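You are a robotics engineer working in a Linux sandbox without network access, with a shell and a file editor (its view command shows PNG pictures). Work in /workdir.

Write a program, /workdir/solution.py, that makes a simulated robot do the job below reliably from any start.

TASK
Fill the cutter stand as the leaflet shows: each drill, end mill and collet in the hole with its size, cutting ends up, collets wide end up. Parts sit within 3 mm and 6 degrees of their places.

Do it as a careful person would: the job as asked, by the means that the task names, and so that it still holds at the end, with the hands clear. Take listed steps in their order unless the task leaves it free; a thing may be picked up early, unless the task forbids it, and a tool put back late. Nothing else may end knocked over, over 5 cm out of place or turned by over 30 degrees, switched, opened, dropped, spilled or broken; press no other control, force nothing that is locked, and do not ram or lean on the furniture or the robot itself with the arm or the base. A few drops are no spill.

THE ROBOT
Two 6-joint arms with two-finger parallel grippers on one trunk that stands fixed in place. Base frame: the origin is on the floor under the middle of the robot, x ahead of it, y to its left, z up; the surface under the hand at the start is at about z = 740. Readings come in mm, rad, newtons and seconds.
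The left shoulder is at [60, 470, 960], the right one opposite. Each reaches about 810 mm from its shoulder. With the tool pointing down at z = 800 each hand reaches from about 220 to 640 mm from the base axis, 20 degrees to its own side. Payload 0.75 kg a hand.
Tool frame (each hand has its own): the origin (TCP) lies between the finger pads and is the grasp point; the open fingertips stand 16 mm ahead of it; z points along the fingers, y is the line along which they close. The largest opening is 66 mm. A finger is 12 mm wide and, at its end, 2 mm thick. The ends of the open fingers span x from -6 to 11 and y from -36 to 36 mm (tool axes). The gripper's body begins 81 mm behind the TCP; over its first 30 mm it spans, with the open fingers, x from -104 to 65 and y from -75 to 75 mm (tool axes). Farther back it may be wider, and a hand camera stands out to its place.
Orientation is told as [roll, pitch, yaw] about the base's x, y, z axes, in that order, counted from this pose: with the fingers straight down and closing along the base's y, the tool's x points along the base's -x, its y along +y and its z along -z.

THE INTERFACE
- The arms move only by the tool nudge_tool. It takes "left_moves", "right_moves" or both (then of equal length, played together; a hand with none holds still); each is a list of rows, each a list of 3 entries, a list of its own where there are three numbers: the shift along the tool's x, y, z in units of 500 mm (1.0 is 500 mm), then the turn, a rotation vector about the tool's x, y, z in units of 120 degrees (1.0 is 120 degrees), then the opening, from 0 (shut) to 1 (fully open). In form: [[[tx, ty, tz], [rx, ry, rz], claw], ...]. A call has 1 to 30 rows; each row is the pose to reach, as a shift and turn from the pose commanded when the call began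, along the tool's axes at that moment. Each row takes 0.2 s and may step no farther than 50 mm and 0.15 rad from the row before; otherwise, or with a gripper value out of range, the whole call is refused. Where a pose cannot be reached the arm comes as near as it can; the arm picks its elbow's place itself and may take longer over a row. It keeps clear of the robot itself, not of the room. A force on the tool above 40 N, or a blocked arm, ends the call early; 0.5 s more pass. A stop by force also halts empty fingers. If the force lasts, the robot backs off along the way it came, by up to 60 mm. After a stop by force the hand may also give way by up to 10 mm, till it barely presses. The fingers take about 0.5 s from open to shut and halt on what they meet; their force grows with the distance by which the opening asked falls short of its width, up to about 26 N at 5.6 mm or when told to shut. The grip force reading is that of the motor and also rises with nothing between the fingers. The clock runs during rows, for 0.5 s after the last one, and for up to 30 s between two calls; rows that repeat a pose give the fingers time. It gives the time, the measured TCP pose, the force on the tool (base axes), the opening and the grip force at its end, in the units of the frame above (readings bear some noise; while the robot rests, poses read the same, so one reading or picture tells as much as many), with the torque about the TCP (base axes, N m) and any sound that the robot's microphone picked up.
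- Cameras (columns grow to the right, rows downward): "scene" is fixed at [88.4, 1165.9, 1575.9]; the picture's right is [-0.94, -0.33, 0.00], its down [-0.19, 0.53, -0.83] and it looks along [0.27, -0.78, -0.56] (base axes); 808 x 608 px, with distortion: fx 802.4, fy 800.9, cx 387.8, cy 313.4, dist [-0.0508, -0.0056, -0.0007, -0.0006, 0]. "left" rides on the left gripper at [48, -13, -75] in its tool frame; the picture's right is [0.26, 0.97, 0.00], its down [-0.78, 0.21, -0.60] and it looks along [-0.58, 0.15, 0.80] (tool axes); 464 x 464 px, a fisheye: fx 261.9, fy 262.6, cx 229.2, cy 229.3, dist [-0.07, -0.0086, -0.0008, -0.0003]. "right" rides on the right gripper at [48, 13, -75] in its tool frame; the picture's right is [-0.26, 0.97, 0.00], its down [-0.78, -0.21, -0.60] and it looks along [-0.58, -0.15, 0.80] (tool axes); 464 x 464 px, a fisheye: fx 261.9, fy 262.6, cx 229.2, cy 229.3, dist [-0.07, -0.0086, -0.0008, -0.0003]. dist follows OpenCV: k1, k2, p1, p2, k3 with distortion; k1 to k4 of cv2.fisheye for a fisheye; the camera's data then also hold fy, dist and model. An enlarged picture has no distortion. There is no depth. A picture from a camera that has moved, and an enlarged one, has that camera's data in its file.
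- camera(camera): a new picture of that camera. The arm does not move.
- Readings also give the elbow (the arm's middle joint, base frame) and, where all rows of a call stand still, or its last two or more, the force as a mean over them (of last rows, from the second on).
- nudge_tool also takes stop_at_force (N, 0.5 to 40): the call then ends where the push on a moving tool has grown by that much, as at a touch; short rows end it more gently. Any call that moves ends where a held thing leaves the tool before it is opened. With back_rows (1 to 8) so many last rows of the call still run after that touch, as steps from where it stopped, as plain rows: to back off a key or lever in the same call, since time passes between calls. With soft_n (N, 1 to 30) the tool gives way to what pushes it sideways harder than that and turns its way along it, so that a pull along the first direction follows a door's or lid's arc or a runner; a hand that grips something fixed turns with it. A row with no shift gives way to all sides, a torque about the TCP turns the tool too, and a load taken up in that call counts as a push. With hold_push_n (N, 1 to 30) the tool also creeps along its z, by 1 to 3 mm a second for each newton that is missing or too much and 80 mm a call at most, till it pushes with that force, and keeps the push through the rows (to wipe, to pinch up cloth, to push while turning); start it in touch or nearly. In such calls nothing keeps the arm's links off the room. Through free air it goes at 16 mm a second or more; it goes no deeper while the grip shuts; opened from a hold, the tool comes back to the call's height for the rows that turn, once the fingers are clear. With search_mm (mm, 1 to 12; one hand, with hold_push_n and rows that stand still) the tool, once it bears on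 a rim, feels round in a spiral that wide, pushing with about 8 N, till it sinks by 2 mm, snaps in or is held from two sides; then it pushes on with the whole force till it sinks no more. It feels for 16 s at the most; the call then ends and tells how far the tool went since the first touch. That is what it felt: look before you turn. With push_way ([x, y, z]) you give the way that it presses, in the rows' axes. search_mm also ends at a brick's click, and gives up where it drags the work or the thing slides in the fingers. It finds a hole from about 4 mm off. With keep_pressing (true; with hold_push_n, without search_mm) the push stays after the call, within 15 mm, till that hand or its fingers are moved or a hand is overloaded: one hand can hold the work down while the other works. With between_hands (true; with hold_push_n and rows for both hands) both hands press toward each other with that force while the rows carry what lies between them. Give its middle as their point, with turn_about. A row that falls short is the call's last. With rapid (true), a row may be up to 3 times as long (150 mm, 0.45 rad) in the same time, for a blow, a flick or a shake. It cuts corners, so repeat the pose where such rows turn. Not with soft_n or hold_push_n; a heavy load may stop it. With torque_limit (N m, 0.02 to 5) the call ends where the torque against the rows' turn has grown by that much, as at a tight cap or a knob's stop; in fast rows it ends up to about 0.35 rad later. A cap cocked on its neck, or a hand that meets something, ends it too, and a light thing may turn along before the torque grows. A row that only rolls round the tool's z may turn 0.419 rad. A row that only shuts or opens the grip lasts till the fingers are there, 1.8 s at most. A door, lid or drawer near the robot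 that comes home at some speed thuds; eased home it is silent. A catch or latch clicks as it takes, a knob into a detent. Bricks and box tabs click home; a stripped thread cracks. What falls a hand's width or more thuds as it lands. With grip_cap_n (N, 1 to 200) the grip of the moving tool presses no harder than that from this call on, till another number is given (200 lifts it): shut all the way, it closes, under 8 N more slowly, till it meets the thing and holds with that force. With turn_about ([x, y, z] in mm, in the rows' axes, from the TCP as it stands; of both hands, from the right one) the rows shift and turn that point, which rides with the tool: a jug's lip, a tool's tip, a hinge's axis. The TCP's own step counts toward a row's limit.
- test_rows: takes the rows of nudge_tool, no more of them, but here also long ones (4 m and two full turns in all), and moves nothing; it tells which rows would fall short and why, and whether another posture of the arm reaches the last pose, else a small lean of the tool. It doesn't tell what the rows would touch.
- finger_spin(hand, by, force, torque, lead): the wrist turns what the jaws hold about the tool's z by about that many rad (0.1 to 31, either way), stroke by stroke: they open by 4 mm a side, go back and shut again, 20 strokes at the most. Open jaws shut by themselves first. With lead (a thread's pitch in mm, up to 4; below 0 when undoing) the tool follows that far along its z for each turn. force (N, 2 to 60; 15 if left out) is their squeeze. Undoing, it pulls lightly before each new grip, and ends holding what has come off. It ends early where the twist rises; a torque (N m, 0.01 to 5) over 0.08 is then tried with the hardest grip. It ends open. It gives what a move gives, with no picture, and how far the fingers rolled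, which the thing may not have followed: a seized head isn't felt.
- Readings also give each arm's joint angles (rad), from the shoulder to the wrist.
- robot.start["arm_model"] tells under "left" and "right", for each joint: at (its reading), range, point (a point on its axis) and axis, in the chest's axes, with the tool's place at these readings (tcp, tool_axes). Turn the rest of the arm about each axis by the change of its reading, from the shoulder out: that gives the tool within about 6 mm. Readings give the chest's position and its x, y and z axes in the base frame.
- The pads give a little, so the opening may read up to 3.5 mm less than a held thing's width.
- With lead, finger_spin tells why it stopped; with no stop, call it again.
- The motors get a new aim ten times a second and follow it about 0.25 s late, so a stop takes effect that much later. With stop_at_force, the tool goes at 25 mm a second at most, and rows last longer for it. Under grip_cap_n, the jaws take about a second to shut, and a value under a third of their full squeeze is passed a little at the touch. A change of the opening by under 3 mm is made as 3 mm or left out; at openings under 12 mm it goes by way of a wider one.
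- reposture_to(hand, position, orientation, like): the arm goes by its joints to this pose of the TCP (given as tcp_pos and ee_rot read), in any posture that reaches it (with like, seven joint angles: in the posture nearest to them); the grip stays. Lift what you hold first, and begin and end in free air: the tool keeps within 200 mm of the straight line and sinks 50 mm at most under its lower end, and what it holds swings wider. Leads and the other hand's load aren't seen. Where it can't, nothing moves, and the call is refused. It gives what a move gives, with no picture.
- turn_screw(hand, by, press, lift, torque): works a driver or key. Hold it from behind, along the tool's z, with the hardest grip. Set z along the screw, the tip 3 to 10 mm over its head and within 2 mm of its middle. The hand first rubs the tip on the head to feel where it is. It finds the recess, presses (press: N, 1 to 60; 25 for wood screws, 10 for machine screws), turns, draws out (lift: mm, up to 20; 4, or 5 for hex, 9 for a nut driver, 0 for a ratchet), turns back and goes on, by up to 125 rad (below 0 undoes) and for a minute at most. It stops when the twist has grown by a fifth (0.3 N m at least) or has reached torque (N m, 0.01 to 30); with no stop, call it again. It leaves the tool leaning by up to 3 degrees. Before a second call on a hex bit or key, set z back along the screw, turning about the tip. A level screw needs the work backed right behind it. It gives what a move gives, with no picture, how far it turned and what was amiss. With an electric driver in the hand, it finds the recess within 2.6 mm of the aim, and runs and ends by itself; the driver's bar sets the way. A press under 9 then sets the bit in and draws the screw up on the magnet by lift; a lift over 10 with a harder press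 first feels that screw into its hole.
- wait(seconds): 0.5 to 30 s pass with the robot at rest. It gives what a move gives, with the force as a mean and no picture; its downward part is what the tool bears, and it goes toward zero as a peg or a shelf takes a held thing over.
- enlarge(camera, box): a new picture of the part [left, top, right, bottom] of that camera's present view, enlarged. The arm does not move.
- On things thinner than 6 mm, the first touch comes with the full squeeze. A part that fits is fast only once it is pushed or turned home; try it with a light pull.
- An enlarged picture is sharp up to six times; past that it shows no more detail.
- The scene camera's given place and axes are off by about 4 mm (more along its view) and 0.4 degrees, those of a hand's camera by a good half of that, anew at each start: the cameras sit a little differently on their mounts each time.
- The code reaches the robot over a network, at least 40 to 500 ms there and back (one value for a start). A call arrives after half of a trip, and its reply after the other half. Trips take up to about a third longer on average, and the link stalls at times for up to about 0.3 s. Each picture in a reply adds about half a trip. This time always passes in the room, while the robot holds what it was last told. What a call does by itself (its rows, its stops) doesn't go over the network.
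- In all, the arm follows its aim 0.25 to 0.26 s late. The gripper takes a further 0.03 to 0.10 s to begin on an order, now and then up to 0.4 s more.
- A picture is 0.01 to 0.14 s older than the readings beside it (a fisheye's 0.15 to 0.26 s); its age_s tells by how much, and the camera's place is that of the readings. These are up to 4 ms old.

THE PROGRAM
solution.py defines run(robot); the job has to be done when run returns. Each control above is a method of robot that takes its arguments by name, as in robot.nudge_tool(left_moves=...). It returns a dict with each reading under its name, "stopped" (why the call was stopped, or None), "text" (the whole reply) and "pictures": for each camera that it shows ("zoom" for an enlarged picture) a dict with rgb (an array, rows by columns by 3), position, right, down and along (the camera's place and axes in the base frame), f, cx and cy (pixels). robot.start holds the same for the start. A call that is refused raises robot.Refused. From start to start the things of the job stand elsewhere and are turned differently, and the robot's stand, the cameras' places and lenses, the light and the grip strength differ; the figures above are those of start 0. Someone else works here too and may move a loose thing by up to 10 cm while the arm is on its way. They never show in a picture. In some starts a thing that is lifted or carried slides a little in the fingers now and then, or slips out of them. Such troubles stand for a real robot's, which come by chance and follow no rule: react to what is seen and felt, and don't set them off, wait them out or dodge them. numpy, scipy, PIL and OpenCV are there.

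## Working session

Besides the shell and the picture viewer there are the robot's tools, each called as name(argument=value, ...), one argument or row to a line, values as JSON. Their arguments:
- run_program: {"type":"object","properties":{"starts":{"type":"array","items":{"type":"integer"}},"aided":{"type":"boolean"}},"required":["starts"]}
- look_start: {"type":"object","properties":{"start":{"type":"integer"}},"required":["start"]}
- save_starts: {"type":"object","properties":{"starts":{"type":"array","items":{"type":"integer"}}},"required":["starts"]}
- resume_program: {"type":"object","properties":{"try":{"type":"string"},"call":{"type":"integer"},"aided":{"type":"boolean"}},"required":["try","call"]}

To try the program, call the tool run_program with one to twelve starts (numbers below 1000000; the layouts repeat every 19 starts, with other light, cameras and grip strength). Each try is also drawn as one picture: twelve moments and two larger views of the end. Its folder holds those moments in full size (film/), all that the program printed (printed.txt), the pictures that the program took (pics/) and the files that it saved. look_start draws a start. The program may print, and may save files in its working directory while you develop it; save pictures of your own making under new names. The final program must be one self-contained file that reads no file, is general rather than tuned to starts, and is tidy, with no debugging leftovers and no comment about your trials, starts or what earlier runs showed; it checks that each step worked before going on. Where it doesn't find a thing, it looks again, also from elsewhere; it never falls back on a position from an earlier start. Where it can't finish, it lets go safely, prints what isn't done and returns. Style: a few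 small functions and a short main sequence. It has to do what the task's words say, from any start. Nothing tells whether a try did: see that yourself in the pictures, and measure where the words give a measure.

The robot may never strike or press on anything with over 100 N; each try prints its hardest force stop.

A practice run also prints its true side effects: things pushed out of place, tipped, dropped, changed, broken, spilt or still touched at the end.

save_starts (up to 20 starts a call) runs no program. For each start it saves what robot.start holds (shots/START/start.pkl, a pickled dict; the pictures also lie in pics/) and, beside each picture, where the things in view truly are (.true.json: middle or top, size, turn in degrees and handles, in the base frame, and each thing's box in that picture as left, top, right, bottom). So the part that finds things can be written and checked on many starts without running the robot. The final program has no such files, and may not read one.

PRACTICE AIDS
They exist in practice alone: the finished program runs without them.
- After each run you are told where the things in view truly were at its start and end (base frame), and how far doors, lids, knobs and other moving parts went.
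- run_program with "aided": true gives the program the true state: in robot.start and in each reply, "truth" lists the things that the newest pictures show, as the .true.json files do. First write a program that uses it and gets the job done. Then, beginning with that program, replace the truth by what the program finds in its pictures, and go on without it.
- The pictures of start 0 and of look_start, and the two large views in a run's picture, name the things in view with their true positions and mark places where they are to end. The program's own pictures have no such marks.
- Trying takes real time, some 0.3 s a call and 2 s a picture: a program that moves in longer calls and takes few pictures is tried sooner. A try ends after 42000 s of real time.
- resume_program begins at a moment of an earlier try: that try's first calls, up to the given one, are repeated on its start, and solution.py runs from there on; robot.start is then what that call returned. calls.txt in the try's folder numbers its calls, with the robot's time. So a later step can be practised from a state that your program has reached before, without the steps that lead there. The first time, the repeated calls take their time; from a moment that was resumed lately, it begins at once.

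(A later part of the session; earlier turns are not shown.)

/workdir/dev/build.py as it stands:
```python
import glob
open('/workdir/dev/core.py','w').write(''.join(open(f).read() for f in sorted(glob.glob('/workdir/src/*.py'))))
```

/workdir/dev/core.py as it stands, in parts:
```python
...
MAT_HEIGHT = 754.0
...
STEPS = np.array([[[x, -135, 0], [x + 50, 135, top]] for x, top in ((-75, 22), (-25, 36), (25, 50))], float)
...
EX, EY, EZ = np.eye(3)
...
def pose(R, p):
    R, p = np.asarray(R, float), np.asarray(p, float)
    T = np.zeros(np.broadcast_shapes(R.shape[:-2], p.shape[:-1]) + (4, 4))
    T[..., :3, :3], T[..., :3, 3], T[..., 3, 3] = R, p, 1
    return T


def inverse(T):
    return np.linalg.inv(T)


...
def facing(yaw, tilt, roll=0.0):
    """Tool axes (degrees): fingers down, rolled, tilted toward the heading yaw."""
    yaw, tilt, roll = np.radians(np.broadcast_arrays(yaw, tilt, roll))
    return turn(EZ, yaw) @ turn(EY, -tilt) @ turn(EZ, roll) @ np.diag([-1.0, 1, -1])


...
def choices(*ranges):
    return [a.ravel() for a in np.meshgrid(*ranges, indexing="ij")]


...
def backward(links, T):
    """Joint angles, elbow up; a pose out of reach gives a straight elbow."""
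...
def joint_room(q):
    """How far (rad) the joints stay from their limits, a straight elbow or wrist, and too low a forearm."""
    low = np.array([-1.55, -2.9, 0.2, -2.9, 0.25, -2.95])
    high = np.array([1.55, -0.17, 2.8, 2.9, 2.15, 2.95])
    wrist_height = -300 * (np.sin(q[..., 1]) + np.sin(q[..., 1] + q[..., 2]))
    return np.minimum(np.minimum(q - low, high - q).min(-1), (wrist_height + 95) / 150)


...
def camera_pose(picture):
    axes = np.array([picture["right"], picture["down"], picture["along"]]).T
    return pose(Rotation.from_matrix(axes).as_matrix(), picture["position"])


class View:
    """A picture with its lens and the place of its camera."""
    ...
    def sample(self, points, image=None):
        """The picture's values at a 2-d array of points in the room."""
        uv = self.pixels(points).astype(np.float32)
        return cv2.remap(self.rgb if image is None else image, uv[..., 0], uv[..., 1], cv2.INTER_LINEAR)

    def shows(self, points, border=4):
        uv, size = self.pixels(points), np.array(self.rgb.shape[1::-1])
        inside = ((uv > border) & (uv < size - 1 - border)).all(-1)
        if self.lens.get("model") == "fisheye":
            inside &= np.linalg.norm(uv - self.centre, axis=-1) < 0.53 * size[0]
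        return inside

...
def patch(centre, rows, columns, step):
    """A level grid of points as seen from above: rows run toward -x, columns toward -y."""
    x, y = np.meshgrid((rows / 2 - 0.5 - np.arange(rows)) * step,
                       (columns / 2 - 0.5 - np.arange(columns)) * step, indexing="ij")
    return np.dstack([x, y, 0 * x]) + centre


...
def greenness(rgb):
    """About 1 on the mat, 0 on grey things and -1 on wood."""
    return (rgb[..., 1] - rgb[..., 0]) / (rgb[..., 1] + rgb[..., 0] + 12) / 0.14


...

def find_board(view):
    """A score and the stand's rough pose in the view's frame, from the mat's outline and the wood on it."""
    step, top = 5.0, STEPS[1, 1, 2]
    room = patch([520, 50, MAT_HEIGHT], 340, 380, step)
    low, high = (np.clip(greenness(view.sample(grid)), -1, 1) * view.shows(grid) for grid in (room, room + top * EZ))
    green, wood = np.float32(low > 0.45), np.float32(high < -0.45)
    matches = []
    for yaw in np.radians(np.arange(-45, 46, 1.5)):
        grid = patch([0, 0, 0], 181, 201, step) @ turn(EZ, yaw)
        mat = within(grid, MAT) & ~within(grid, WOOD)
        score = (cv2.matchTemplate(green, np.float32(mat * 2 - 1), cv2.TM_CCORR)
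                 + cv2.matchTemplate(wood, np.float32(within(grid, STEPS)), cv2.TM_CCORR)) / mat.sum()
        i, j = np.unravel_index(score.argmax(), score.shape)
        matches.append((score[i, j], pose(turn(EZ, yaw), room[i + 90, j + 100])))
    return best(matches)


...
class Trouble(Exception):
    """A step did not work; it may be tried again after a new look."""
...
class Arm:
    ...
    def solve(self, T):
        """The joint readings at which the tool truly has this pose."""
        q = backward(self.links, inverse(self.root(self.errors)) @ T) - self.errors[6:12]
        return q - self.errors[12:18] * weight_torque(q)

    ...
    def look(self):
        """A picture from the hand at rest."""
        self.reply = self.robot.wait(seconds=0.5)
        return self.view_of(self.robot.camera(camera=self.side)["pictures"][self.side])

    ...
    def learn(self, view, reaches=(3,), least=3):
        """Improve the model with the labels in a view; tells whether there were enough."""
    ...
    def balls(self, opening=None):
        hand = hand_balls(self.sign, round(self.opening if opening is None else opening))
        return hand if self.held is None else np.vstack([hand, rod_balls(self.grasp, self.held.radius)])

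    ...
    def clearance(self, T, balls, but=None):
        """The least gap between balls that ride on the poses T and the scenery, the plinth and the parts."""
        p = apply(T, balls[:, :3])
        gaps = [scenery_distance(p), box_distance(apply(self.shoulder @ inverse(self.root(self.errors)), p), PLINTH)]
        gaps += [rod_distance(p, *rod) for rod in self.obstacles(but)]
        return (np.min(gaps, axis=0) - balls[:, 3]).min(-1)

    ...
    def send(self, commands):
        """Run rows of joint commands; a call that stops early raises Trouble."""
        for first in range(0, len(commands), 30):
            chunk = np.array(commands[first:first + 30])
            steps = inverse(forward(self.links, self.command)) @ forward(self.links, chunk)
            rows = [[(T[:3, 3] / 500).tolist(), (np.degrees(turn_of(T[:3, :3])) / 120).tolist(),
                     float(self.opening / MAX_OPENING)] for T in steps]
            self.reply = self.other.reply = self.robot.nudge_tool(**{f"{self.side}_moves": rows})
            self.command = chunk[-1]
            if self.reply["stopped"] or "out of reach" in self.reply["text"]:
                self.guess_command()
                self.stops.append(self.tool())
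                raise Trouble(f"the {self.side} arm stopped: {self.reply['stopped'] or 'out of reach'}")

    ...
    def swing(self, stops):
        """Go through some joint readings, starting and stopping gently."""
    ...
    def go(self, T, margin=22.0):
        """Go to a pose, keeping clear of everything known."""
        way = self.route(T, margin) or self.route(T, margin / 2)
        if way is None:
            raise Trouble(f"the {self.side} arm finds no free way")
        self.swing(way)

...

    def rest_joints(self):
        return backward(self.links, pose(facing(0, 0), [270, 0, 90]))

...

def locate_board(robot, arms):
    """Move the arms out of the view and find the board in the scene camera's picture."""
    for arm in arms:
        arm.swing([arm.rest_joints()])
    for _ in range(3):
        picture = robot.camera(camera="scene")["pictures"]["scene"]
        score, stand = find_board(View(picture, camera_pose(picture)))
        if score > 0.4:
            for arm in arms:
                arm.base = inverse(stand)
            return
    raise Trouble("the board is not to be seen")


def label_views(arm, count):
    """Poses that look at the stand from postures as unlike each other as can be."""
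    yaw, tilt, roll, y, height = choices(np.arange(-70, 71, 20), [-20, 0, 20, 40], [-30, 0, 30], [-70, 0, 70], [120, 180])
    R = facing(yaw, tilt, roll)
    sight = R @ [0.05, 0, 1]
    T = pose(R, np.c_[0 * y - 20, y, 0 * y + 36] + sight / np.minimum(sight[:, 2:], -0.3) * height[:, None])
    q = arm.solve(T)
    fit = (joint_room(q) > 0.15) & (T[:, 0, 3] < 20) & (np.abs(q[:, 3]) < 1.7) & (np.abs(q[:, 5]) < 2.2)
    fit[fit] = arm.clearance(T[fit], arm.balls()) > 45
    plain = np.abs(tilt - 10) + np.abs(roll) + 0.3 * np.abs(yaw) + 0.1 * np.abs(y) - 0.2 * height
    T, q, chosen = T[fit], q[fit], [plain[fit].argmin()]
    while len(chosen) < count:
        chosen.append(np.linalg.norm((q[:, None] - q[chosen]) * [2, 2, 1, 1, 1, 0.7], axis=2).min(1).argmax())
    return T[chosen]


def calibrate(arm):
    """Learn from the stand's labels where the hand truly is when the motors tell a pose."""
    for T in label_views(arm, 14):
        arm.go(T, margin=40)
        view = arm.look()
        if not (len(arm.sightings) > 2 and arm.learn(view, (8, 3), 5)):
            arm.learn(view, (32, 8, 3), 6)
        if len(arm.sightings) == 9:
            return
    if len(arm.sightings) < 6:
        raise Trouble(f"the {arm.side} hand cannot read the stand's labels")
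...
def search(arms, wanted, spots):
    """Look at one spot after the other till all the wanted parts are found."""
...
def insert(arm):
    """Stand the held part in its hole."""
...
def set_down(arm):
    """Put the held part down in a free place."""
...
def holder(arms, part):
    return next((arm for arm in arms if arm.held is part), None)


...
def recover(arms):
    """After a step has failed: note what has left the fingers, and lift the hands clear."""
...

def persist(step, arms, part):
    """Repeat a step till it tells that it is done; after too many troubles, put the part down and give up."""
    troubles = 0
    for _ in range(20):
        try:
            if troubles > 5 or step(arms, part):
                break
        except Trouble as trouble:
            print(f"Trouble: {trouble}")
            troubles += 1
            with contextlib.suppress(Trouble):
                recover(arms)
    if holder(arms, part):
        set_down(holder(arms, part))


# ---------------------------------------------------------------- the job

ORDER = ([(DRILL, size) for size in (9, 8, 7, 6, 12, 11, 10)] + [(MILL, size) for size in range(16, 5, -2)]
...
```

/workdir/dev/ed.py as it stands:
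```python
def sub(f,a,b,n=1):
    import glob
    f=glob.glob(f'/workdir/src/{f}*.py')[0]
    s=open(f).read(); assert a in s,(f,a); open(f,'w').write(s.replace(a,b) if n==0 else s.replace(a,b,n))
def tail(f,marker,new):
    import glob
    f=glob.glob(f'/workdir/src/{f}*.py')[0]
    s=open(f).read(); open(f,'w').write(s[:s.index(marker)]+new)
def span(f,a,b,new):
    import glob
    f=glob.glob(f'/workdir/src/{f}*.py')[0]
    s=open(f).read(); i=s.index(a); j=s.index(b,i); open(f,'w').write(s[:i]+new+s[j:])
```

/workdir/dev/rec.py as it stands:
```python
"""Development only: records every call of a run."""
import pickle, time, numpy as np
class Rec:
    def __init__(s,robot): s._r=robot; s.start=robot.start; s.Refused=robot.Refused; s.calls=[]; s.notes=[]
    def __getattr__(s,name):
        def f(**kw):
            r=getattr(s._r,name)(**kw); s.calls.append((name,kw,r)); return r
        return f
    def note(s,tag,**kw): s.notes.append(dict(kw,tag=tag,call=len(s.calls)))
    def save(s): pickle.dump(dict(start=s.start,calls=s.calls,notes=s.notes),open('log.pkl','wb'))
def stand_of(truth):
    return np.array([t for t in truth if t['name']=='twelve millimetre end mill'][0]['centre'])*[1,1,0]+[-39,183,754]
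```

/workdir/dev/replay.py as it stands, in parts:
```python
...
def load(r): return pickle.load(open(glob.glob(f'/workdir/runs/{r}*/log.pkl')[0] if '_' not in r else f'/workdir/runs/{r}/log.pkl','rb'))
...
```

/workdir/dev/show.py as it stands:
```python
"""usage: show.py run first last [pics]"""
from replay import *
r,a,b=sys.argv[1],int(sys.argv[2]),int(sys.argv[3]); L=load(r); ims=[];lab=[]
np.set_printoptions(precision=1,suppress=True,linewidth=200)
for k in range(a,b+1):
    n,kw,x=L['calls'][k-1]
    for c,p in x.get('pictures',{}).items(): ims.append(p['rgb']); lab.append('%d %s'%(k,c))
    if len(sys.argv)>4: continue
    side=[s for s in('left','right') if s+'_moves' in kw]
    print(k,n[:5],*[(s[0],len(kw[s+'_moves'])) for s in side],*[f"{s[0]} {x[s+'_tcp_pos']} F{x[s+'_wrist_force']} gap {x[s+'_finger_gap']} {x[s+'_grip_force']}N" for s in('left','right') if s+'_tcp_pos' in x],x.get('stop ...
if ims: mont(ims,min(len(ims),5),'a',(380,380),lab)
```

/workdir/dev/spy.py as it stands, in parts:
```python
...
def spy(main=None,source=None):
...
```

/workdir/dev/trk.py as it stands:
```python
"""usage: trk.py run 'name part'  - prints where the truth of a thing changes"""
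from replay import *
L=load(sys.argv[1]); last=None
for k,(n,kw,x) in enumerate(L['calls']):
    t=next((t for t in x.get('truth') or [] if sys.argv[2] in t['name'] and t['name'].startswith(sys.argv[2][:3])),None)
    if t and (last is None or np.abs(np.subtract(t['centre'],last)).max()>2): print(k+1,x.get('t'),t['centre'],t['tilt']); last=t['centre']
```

View /workdir/v/a.png

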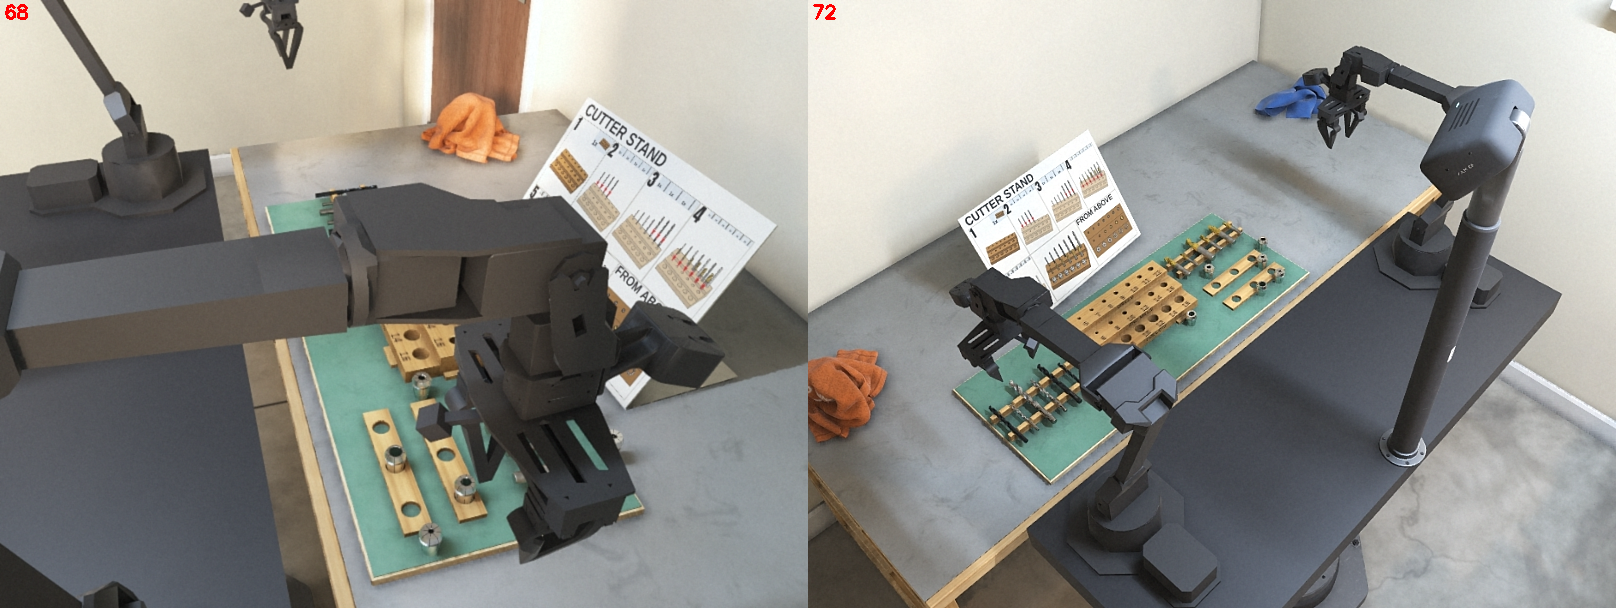

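```bash
cd /workdir; s(){ awk -v a=$2 -v b=$3 '{n=substr($1,2)+0} n>=a&&n<=b' runs/028_start$1/out.txt | grep -v 'sink True\|swivelled False\|  gap ' | cut -c1-140; echo; }; s 76 205 250; python3 dev/show.py 028_start76 212 215 | cut -c1-130; s 67 150 172; s 90 462 478; s 90 500 515;  python3 dev/trk.py 028_start73 'eight millimetre collet' | head -3;  python3 dev/trk.py 028_start74 'fourteen millimetre collet' | head -3;  python3 dev/trk.py 028_start83 'fourteen millimetre collet' | head -3; python3 dev/trk.py 028_start67 'eight millimetre jobber' | head -3
```

```text
[205]   seated 6 mm drill True [0.75] err [0.4 0.  1. ] dtilt 0
[205] take l 12 mm drill [-104.3  319.    20.3   46.7  319.3   20.3] 70/36/5
[210]   pre [0.8, 0.83]
[214]   !! stopped in row 11 (left hand): the held thing left the tool; the commanded pose is now the measured one
[214] PRINT Trouble: the left arm stopped: stopped in row 11 (left hand): the held thing left the tool; the commanded pose is now the measur
[216] look [-27.6 318.1]
[221]   cutter 12 mm drill [-107.3  317.9   45.7  318.6] True dL -0.2 dw -0.9
[222]   cutter 11 mm drill [-102.1  246.7   36.9  248.8] True dL -2.8 dw -1.4
[222] take l 12 mm drill [-105.8  318.3   20.3   45.2  319.    20.3] 70/36/5
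[226]   pre [0.8, 0.8]
[235]   held l [0.85, 0.8, 0.8] foot moved [1.6 1.  0. ] gap 11.2
[244]   seated 12 mm drill True [0.69]
[244] take l 11 mm drill [-102.   247.5   19.6   40.   249.1   19.6] 62/24/5
[249]   pre [0.88, 0.85]

212 nudge ('l', 9) l [479.8, 450.0, 777.9] F[-2.0, 0.1, -1.8] gap 24.9 0.0N r [329.8, -470.0, 1050.2] F[-0.6, -0.2, -0.2] gap 66.0
213 nudge ('l', 4) l [479.5, 448.4, 778.5] F[-5.0, 0.4, 0.2] gap 11.2 25.9N r [329.8, -470.0, 1050.2] F[-0.7, 0.1, 0.4] gap 66.0 0
214 nudge ('l', 12) l [480.1, 449.5, 819.0] F[4.1, -0.3, 0.6] gap 0.0 20.3N r [329.8, -470.0, 1050.2] F[0.4, 0.2, 0.6] gap 66.0 0.
215 wait l [480.0, 449.5, 818.9] F[4.8, -0.1, -0.8] gap 0.0 20.7N r [329.8, -470.0, 1050.2] F[0.3, -0.9, -0.3] gap 66.0 0.1N  
[155] PRINT Trouble: the 8 mm drill is not where it was
[157] look [-38.6 284. ]
[163]   cutter 12 mm drill [-105.3  318.4   46.7  319. ] True dL -0.2 dw -0.9
[164]   cutter 11 mm drill [-101.8  247.4   37.2  248.7] True dL -1.8 dw -1.2
[165]   cutter 6 mm drill [-92.1 352.6   0.9 352.8] True dL -1.4 dw -0.3 err [-0.2 -1.  -0. ] dtilt 0
[166]   cutter 8 mm drill [-97.3 283.   18.7 283.3] True dL -0.8 dw -0.7 err [ 1.1 -0.8  0.5] dtilt 0
[167]   cutter 10 mm drill [-100.3  176.7   31.7  178.3] True dL -0.9 dw 0.3 err [ 0.1 -0.2  0.1] dtilt 0
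[168]   cutter 7 mm drill [-93.1 212.7   9.9 213.4] True dL -2.0 dw -0.7 err [-0.3 -0.5  0.3] dtilt 0
[168] take l 8 mm drill [-97.2 283.5  17.5  19.8 284.2  17.5] 56/28/5
[172]   pre [0.73, 0.76] err [0.1 0.2 0.6] dtilt -0

[467]   seated 8 mm end mill True [] err [0.4 0.  0. ] dtilt 0
[467] take r 6 mm end mill [  10.5 -222.3   16.    67.5 -223.1   16. ] 32/-30/8
[472]   pre [0.7, 0.8] err [-2.5  0.6 -0.2] dtilt -0
[472] PRINT Trouble: there is no room to take the 6 mm end mill
[474] take r 6 mm end mill [  12.4 -222.6   16.2   69.4 -224.6   16.1] 30/-30/8
[478]   pre [0.68, 0.78] err [-2.5  0.6 -0.1] dtilt -0

[501]   held l [0.82, 0.86, 0.85] foot moved [0.1 0.3 0.7] gap 4.8 err [ 1.5 -0.1 -0.3] dtilt 0
[510]   seated 6 mm end mill True [] err [0.4 0.  0. ] dtilt 0
[510] take r 6 mm collet [-128.9 -339.6    0.  -128.9 -339.6   34. ] 31/50/5

1 4.4 [459.0, -360.0, 771.0] 0
570 1313.4 [488.0, -351.0, 771.0] 0
591 1346.2 [486.0, -351.0, 810.0] 5
1 5.4 [585.0, -262.0, 771.0] 0
600 1377.0 [547.0, -319.0, 766.0] 82
620 1413.4 [549.0, -319.0, 805.0] 82
1 5.2 [384.0, -89.0, 771.0] 0
634 1470.6 [357.0, -14.0, 766.0] 82
654 1509.6 [357.0, -14.0, 805.0] 82
1 4.5 [472.0, 313.0, 772.0] 90
176 400.8 [473.0, 312.0, 811.0] 90
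177 407.8 [556.0, 76.0, 943.0] 0
```

```bash
cd /workdir; cat > dev/e_.py <<'E'
from ed import *
span('32','def find_board(view):','    matches = []','''def find_board(views):
    """A score and the stand's rough pose in the views' frame, from the mat's outline and the wood on it."""
    step, top = 5.0, STEPS[1, 1, 2]
    room = patch([520, 50, MAT_HEIGHT], 340, 380, step)
    low, high = (np.array([greenness(view.sample(grid)) * view.shows(grid) for view in views]) for grid in (room, room + top * EZ))
    green, wood = np.float32(low.max(0) > 0.45), np.float32(high.min(0) < -0.45)
''')
tail('55','def locate_board(','''def locate_board(robot, arms):
    """Find the board in the scene camera's pictures; while the arms hide much of it, turn them and look again."""
    views = []
    for inward in (0, 0.8, -0.7):
        for arm in arms:
            arm.swing([arm.rest_joints(inward)])
        picture = robot.camera(camera="scene")["pictures"]["scene"]
        views.append(View(picture, camera_pose(picture)))
        score, stand = find_board(views)
        if score > 0.6:
            break
    if score < 0.3:
        raise Trouble("the board is not to be seen")
    for arm in arms:
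        arm.swing([arm.rest_joints()])
        arm.base = inverse(stand)


def label_view(arm, visited):
    """A pose that looks at the stand from a posture as unlike the visited ones as can be."""
    yaw, tilt, roll, y, height = choices(np.arange(-70, 71, 20), [-20, 0, 20, 40], [-30, 0, 30], [-70, 0, 70], [120, 180])
    R = facing(yaw, tilt, roll)
    sight = R @ [0.05, 0, 1]
    T = pose(R, np.c_[0 * y - 20, y, 0 * y + 36] + sight / np.minimum(sight[:, 2:], -0.3) * height[:, None])
    q = arm.solve(T)
    fit = (joint_room(q) > 0.15) & (T[:, 0, 3] < 20) & (np.abs(q[:, 3]) < 1.7) & (np.abs(q[:, 5]) < 2.2)
    fit[fit] = arm.clearance(T[fit], arm.balls()) > 45
    if not fit.any():
        raise Trouble(f"the stand is out of the {arm.side} hand's reach")
    if visited:
        worth = np.linalg.norm((q[:, None] - visited) * [2, 2, 1, 1, 1, 0.7], axis=2).min(1)
    else:
        worth = 0.2 * height - np.abs(tilt - 10) - np.abs(roll) - 0.3 * np.abs(yaw) - 0.1 * np.abs(y)
    return T[fit][worth[fit].argmax()]


def calibrate(arm):
    """Learn from the stand's labels where the hand truly is when the motors tell a pose."""
    visited = []
    while len(arm.sightings) < 9 and len(visited) < 20:
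        T = label_view(arm, visited)
        visited.append(arm.solve(T))
        try:
            arm.go(T, margin=40)
        except Trouble as trouble:
            print(f"Leaving out a view of the stand: {trouble}")
            continue
        view = arm.look()
        if not (len(arm.sightings) > 2 and arm.learn(view, (8, 3), 5)):
            arm.learn(view, (40, 8, 3), 6)
    if len(arm.sightings) < 6:
        raise Trouble(f"the {arm.side} hand cannot read the stand's labels")
''')
sub('40','''    def rest_joints(self):
        return backward(self.links, pose(facing(0, 0), [270, 0, 90]))''','''    def rest_joints(self, inward=0.0):
        return backward(self.links, pose(facing(0, 0), [270, 0, 90])) - [self.sign * inward, 0, 0, 0, 0, 0]''')
sub('40','''            self.reply = self.other.reply = self.robot.nudge_tool(**{f"{self.side}_moves": rows})
''','''            try:
                self.reply = self.other.reply = self.robot.nudge_tool(**{f"{self.side}_moves": rows})
            except self.robot.Refused as refusal:
                raise Trouble(f"the {self.side} arm's move was refused: {refusal}") from refusal
''')
tail('60','def persist(','''def persist(step, arms, part):
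    """Repeat a step till it tells that it is done; after too many tries or troubles, put the part down and give up."""
    troubles = 0
    for tries in range(30):
        try:
            if troubles < 6 and tries < 24:
                if step(arms, part):
                    return
            elif holder(arms, part):
                set_down(holder(arms, part))
        except Trouble as trouble:
            print(f"Trouble: {trouble}")
            troubles += 1
            with contextlib.suppress(Trouble):
                recover(arms)
    if holder(arms, part):
        raise Trouble(f"there is no safe place for the {part}")
''')
E
python3 dev/e_.py && python3 dev/build.py; cat > dev/t58.py <<'E'
from replay import *
import os
for r in sorted(glob.glob('/workdir/runs/02[38]_*')):
    L=load(os.path.basename(r)); p=L['start']['pictures']['scene']
    n=[x for x in L['notes'] if x['tag']=='view' and x['ctx'][0]=='calibrate']
    print(r[-2:],np.round(p['position']),round(p['f']),'views',[sum(x['side']==s for x in n) for s in('left','right')],end=' | ')
E
python3 dev/t58.py
cat > solution.py <<'E'
import sys; sys.path.insert(0,'/workdir/dev')
from spy import spy
def main(C,robot,say):
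    f=C.find_board
    def g(views):
        r=f(views); print('board %.2f'%r[0],end=' '); return r
    C.find_board=g
    def stop(arms,parts,spots):
        print('sightings',[(len(a.sightings),sum(len(s[1]) for s in a.sightings)) for a in arms],len(robot.calls)); raise SystemExit
    C.search=stop
    try: C.run(robot)
    except SystemExit: pass
run=spy(main)
E
```

```text
20 [  67.  798. 1391.] 718 views [9, 9] | 21 [ 172. -483. 1590.] 627 views [9, 9] | 23 [ 101. -171. 1823.] 568 views [9, 9] | 24 [  56.  794. 1406.] 724 views [9, 9] | 25 [-111. -852. 2218.] 802 views [9, 9] | 27 [  44.  397. 1682.] 689 views [9, 9] | 28 [-224. -526. 1405.] 763 views [9, 9] | 50 [ 218. -505. 1632.] 607 views [9, 9] | 46 [ 112. -769. 1395.] 802 views [4, 0] | 60 [-212. 1103. 2100.] 802 views [5, 0] | 67 [  30. -621. 1948.] 802 views [9, 9] | 68 [ 179. -711. 1430.] 697 views [0, 0] | 70 [-194. 1032. 2212.] 802 views [9, 5] | 72 [-501.  889. 2127.] 802 views [9, 9] | 73 [ -90. -552. 1938.] 802 views [9, 9] | 74 [-504.  964. 1948.] 802 views [9, 9] | 75 [ 254.  733. 1574.] 543 views [9, 8] | 76 [ -70.  782. 1907.] 802 views [9, 9] | 83 [ 171.  750. 1434.] 648 views [9, 9] | 90 [ 159. -789. 1700.] 802 views [9, 9] | 
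```

```bash
cd /workdir; cat runs/023_*/out.txt runs/028_*/out.txt | python3 -c "
import sys,re,numpy as np,collections
D=collections.defaultdict(list); N=0; P=collections.defaultdict(list); H=collections.defaultdict(list); G=collections.defaultdict(list); cur=None
for l in sys.stdin:
    m=re.search(r'cutter (\d+ mm \w+).*dL (\S+) dw (\S+)',l)
    if m: D[m.group(1)].append((float(m.group(2)),float(m.group(3))))
    m=re.search(r'take \w (\d+ mm \w+)',l)
    if m: cur=m.group(1)
    m=re.search(r'gap \w (\S+)$',l)
    if m: G[cur].append(float(m.group(1)))
    m=re.search(r'pre .* err \[(.*?)\]',l)
    if m: P[cur].append(np.array(m.group(1).split(),float))
for k in sorted(G,key=lambda k:(k.split()[2],int(k.split()[0]))):
    d=np.array(D[k]) if D[k] else np.zeros((1,2)); p=np.array(P[k]) if P[k] else np.zeros((1,3))
    print(k,len(d),'dL',d[:,0].min(),d[:,0].max(),'dw',d[:,1].min(),d[:,1].max(),'gap',min(G[k]),max(G[k]),'pre err',p.min(0)[:2],p.max(0)[:2])
"; grep -h 'seated.*drill True' runs/028_*/out.txt | awk '{print $7}' | sort | head -8 | tr '\n' ' '; grep -h 'cutter None\|collet None' runs/028_*/out.txt | wc -l; grep -h 'fallen' runs/028_*/out.txt
```

```text
6 mm collet 1 dL 0.0 0.0 dw 0.0 0.0 gap 24.3 24.9 pre err [-0.5 -2. ] [3.7 0.2]
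8 mm collet 1 dL 0.0 0.0 dw 0.0 0.0 gap 24.4 24.9 pre err [-0.3 -1.2] [1.9 0.5]
10 mm collet 1 dL 0.0 0.0 dw 0.0 0.0 gap 24.2 24.9 pre err [-0.8 -1.8] [3.4 0.8]
12 mm collet 1 dL 0.0 0.0 dw 0.0 0.0 gap 24.3 24.8 pre err [-0.6 -2.3] [1.7 1. ]
14 mm collet 1 dL 0.0 0.0 dw 0.0 0.0 gap 24.1 24.8 pre err [-0.5 -1.6] [1.8 1.7]
16 mm collet 1 dL 0.0 0.0 dw 0.0 0.0 gap 24.1 24.6 pre err [-0.7 -2.2] [1.8 2.1]
6 mm drill 16 dL -1.4 -0.4 dw -0.9 0.8 gap 4.3 5.0 pre err [-1.1 -0.6] [0.7 0.6]
7 mm drill 16 dL -2.5 -1.5 dw -1.4 -0.7 gap 5.7 6.0 pre err [-0.6 -0.7] [0.6 0.7]
8 mm drill 16 dL -1.8 -0.8 dw -1.4 0.4 gap 6.6 7.0 pre err [ 0.1 -0.7] [1.3 0.6]
9 mm drill 15 dL -2.6 -1.6 dw -0.8 -0.2 gap 7.8 8.1 pre err [-0.6 -0.6] [1.  0.9]
10 mm drill 17 dL -1.4 -0.4 dw -1.8 0.3 gap 8.5 9.0 pre err [-0.9 -0. ] [0.6 0.6]
11 mm drill 17 dL -2.8 -1.3 dw -1.7 -1.0 gap 9.8 10.1 pre err [0. 0.] [0. 0.]
12 mm drill 18 dL -2.4 -0.2 dw -1.3 2.7 gap 11.0 11.3 pre err [0. 0.] [0. 0.]
6 mm end 19 dL -0.6 0.4 dw -1.0 0.5 gap 4.3 5.1 pre err [-2.5 -0.2] [-0.   3.3]
8 mm end 15 dL -0.9 0.1 dw -1.2 -0.2 gap 6.3 7.1 pre err [-2.1 -1.6] [-1.1  0.9]
10 mm end 19 dL -0.2 0.8 dw -2.4 -0.0 gap 8.4 9.2 pre err [-1.9 -0.6] [-0.2  0.9]
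12 mm end 19 dL -1.2 0.8 dw -1.4 1.1 gap 10.7 11.3 pre err [-1.7 -0.5] [0.4 1.8]
14 mm end 16 dL 0.3 1.8 dw -4.3 -0.3 gap 12.7 13.3 pre err [-1.8 -0.3] [0.2 1.5]
16 mm end 16 dL 0.7 2.3 dw -3.0 -0.1 gap 14.8 15.4 pre err [-0.9 -0.4] [0.3 1.1]
[0.69] [0.72] [0.72] [0.73] [0.73] [0.74] [0.75] [0.75] 6
[610]   fallen? 0.60 [  88.5 -299.5   12. ] heading -120
[616]   fallen? 0.51 [  87.3 -300.7   12. ] heading -120
[631]   fallen? 0.55 [-126.2 -100.4   12. ] heading 77
[643]   fallen? 0.66 [-152.7  -44.3   12. ] heading 110
[650]   fallen? 0.54 [-153.5  -43.9   12. ] heading 110
```

```bash
cd /workdir && python3 dev/build.py && wc -l dev/core.py && cat dev/sol_spy.py | head -50 && ls runs | tail -5
```

```text
1711 dev/core.py
import sys; sys.path.insert(0,'/workdir/dev')
from spy import spy
run=spy()
028_start74
028_start75
028_start76
028_start83
028_start90
```

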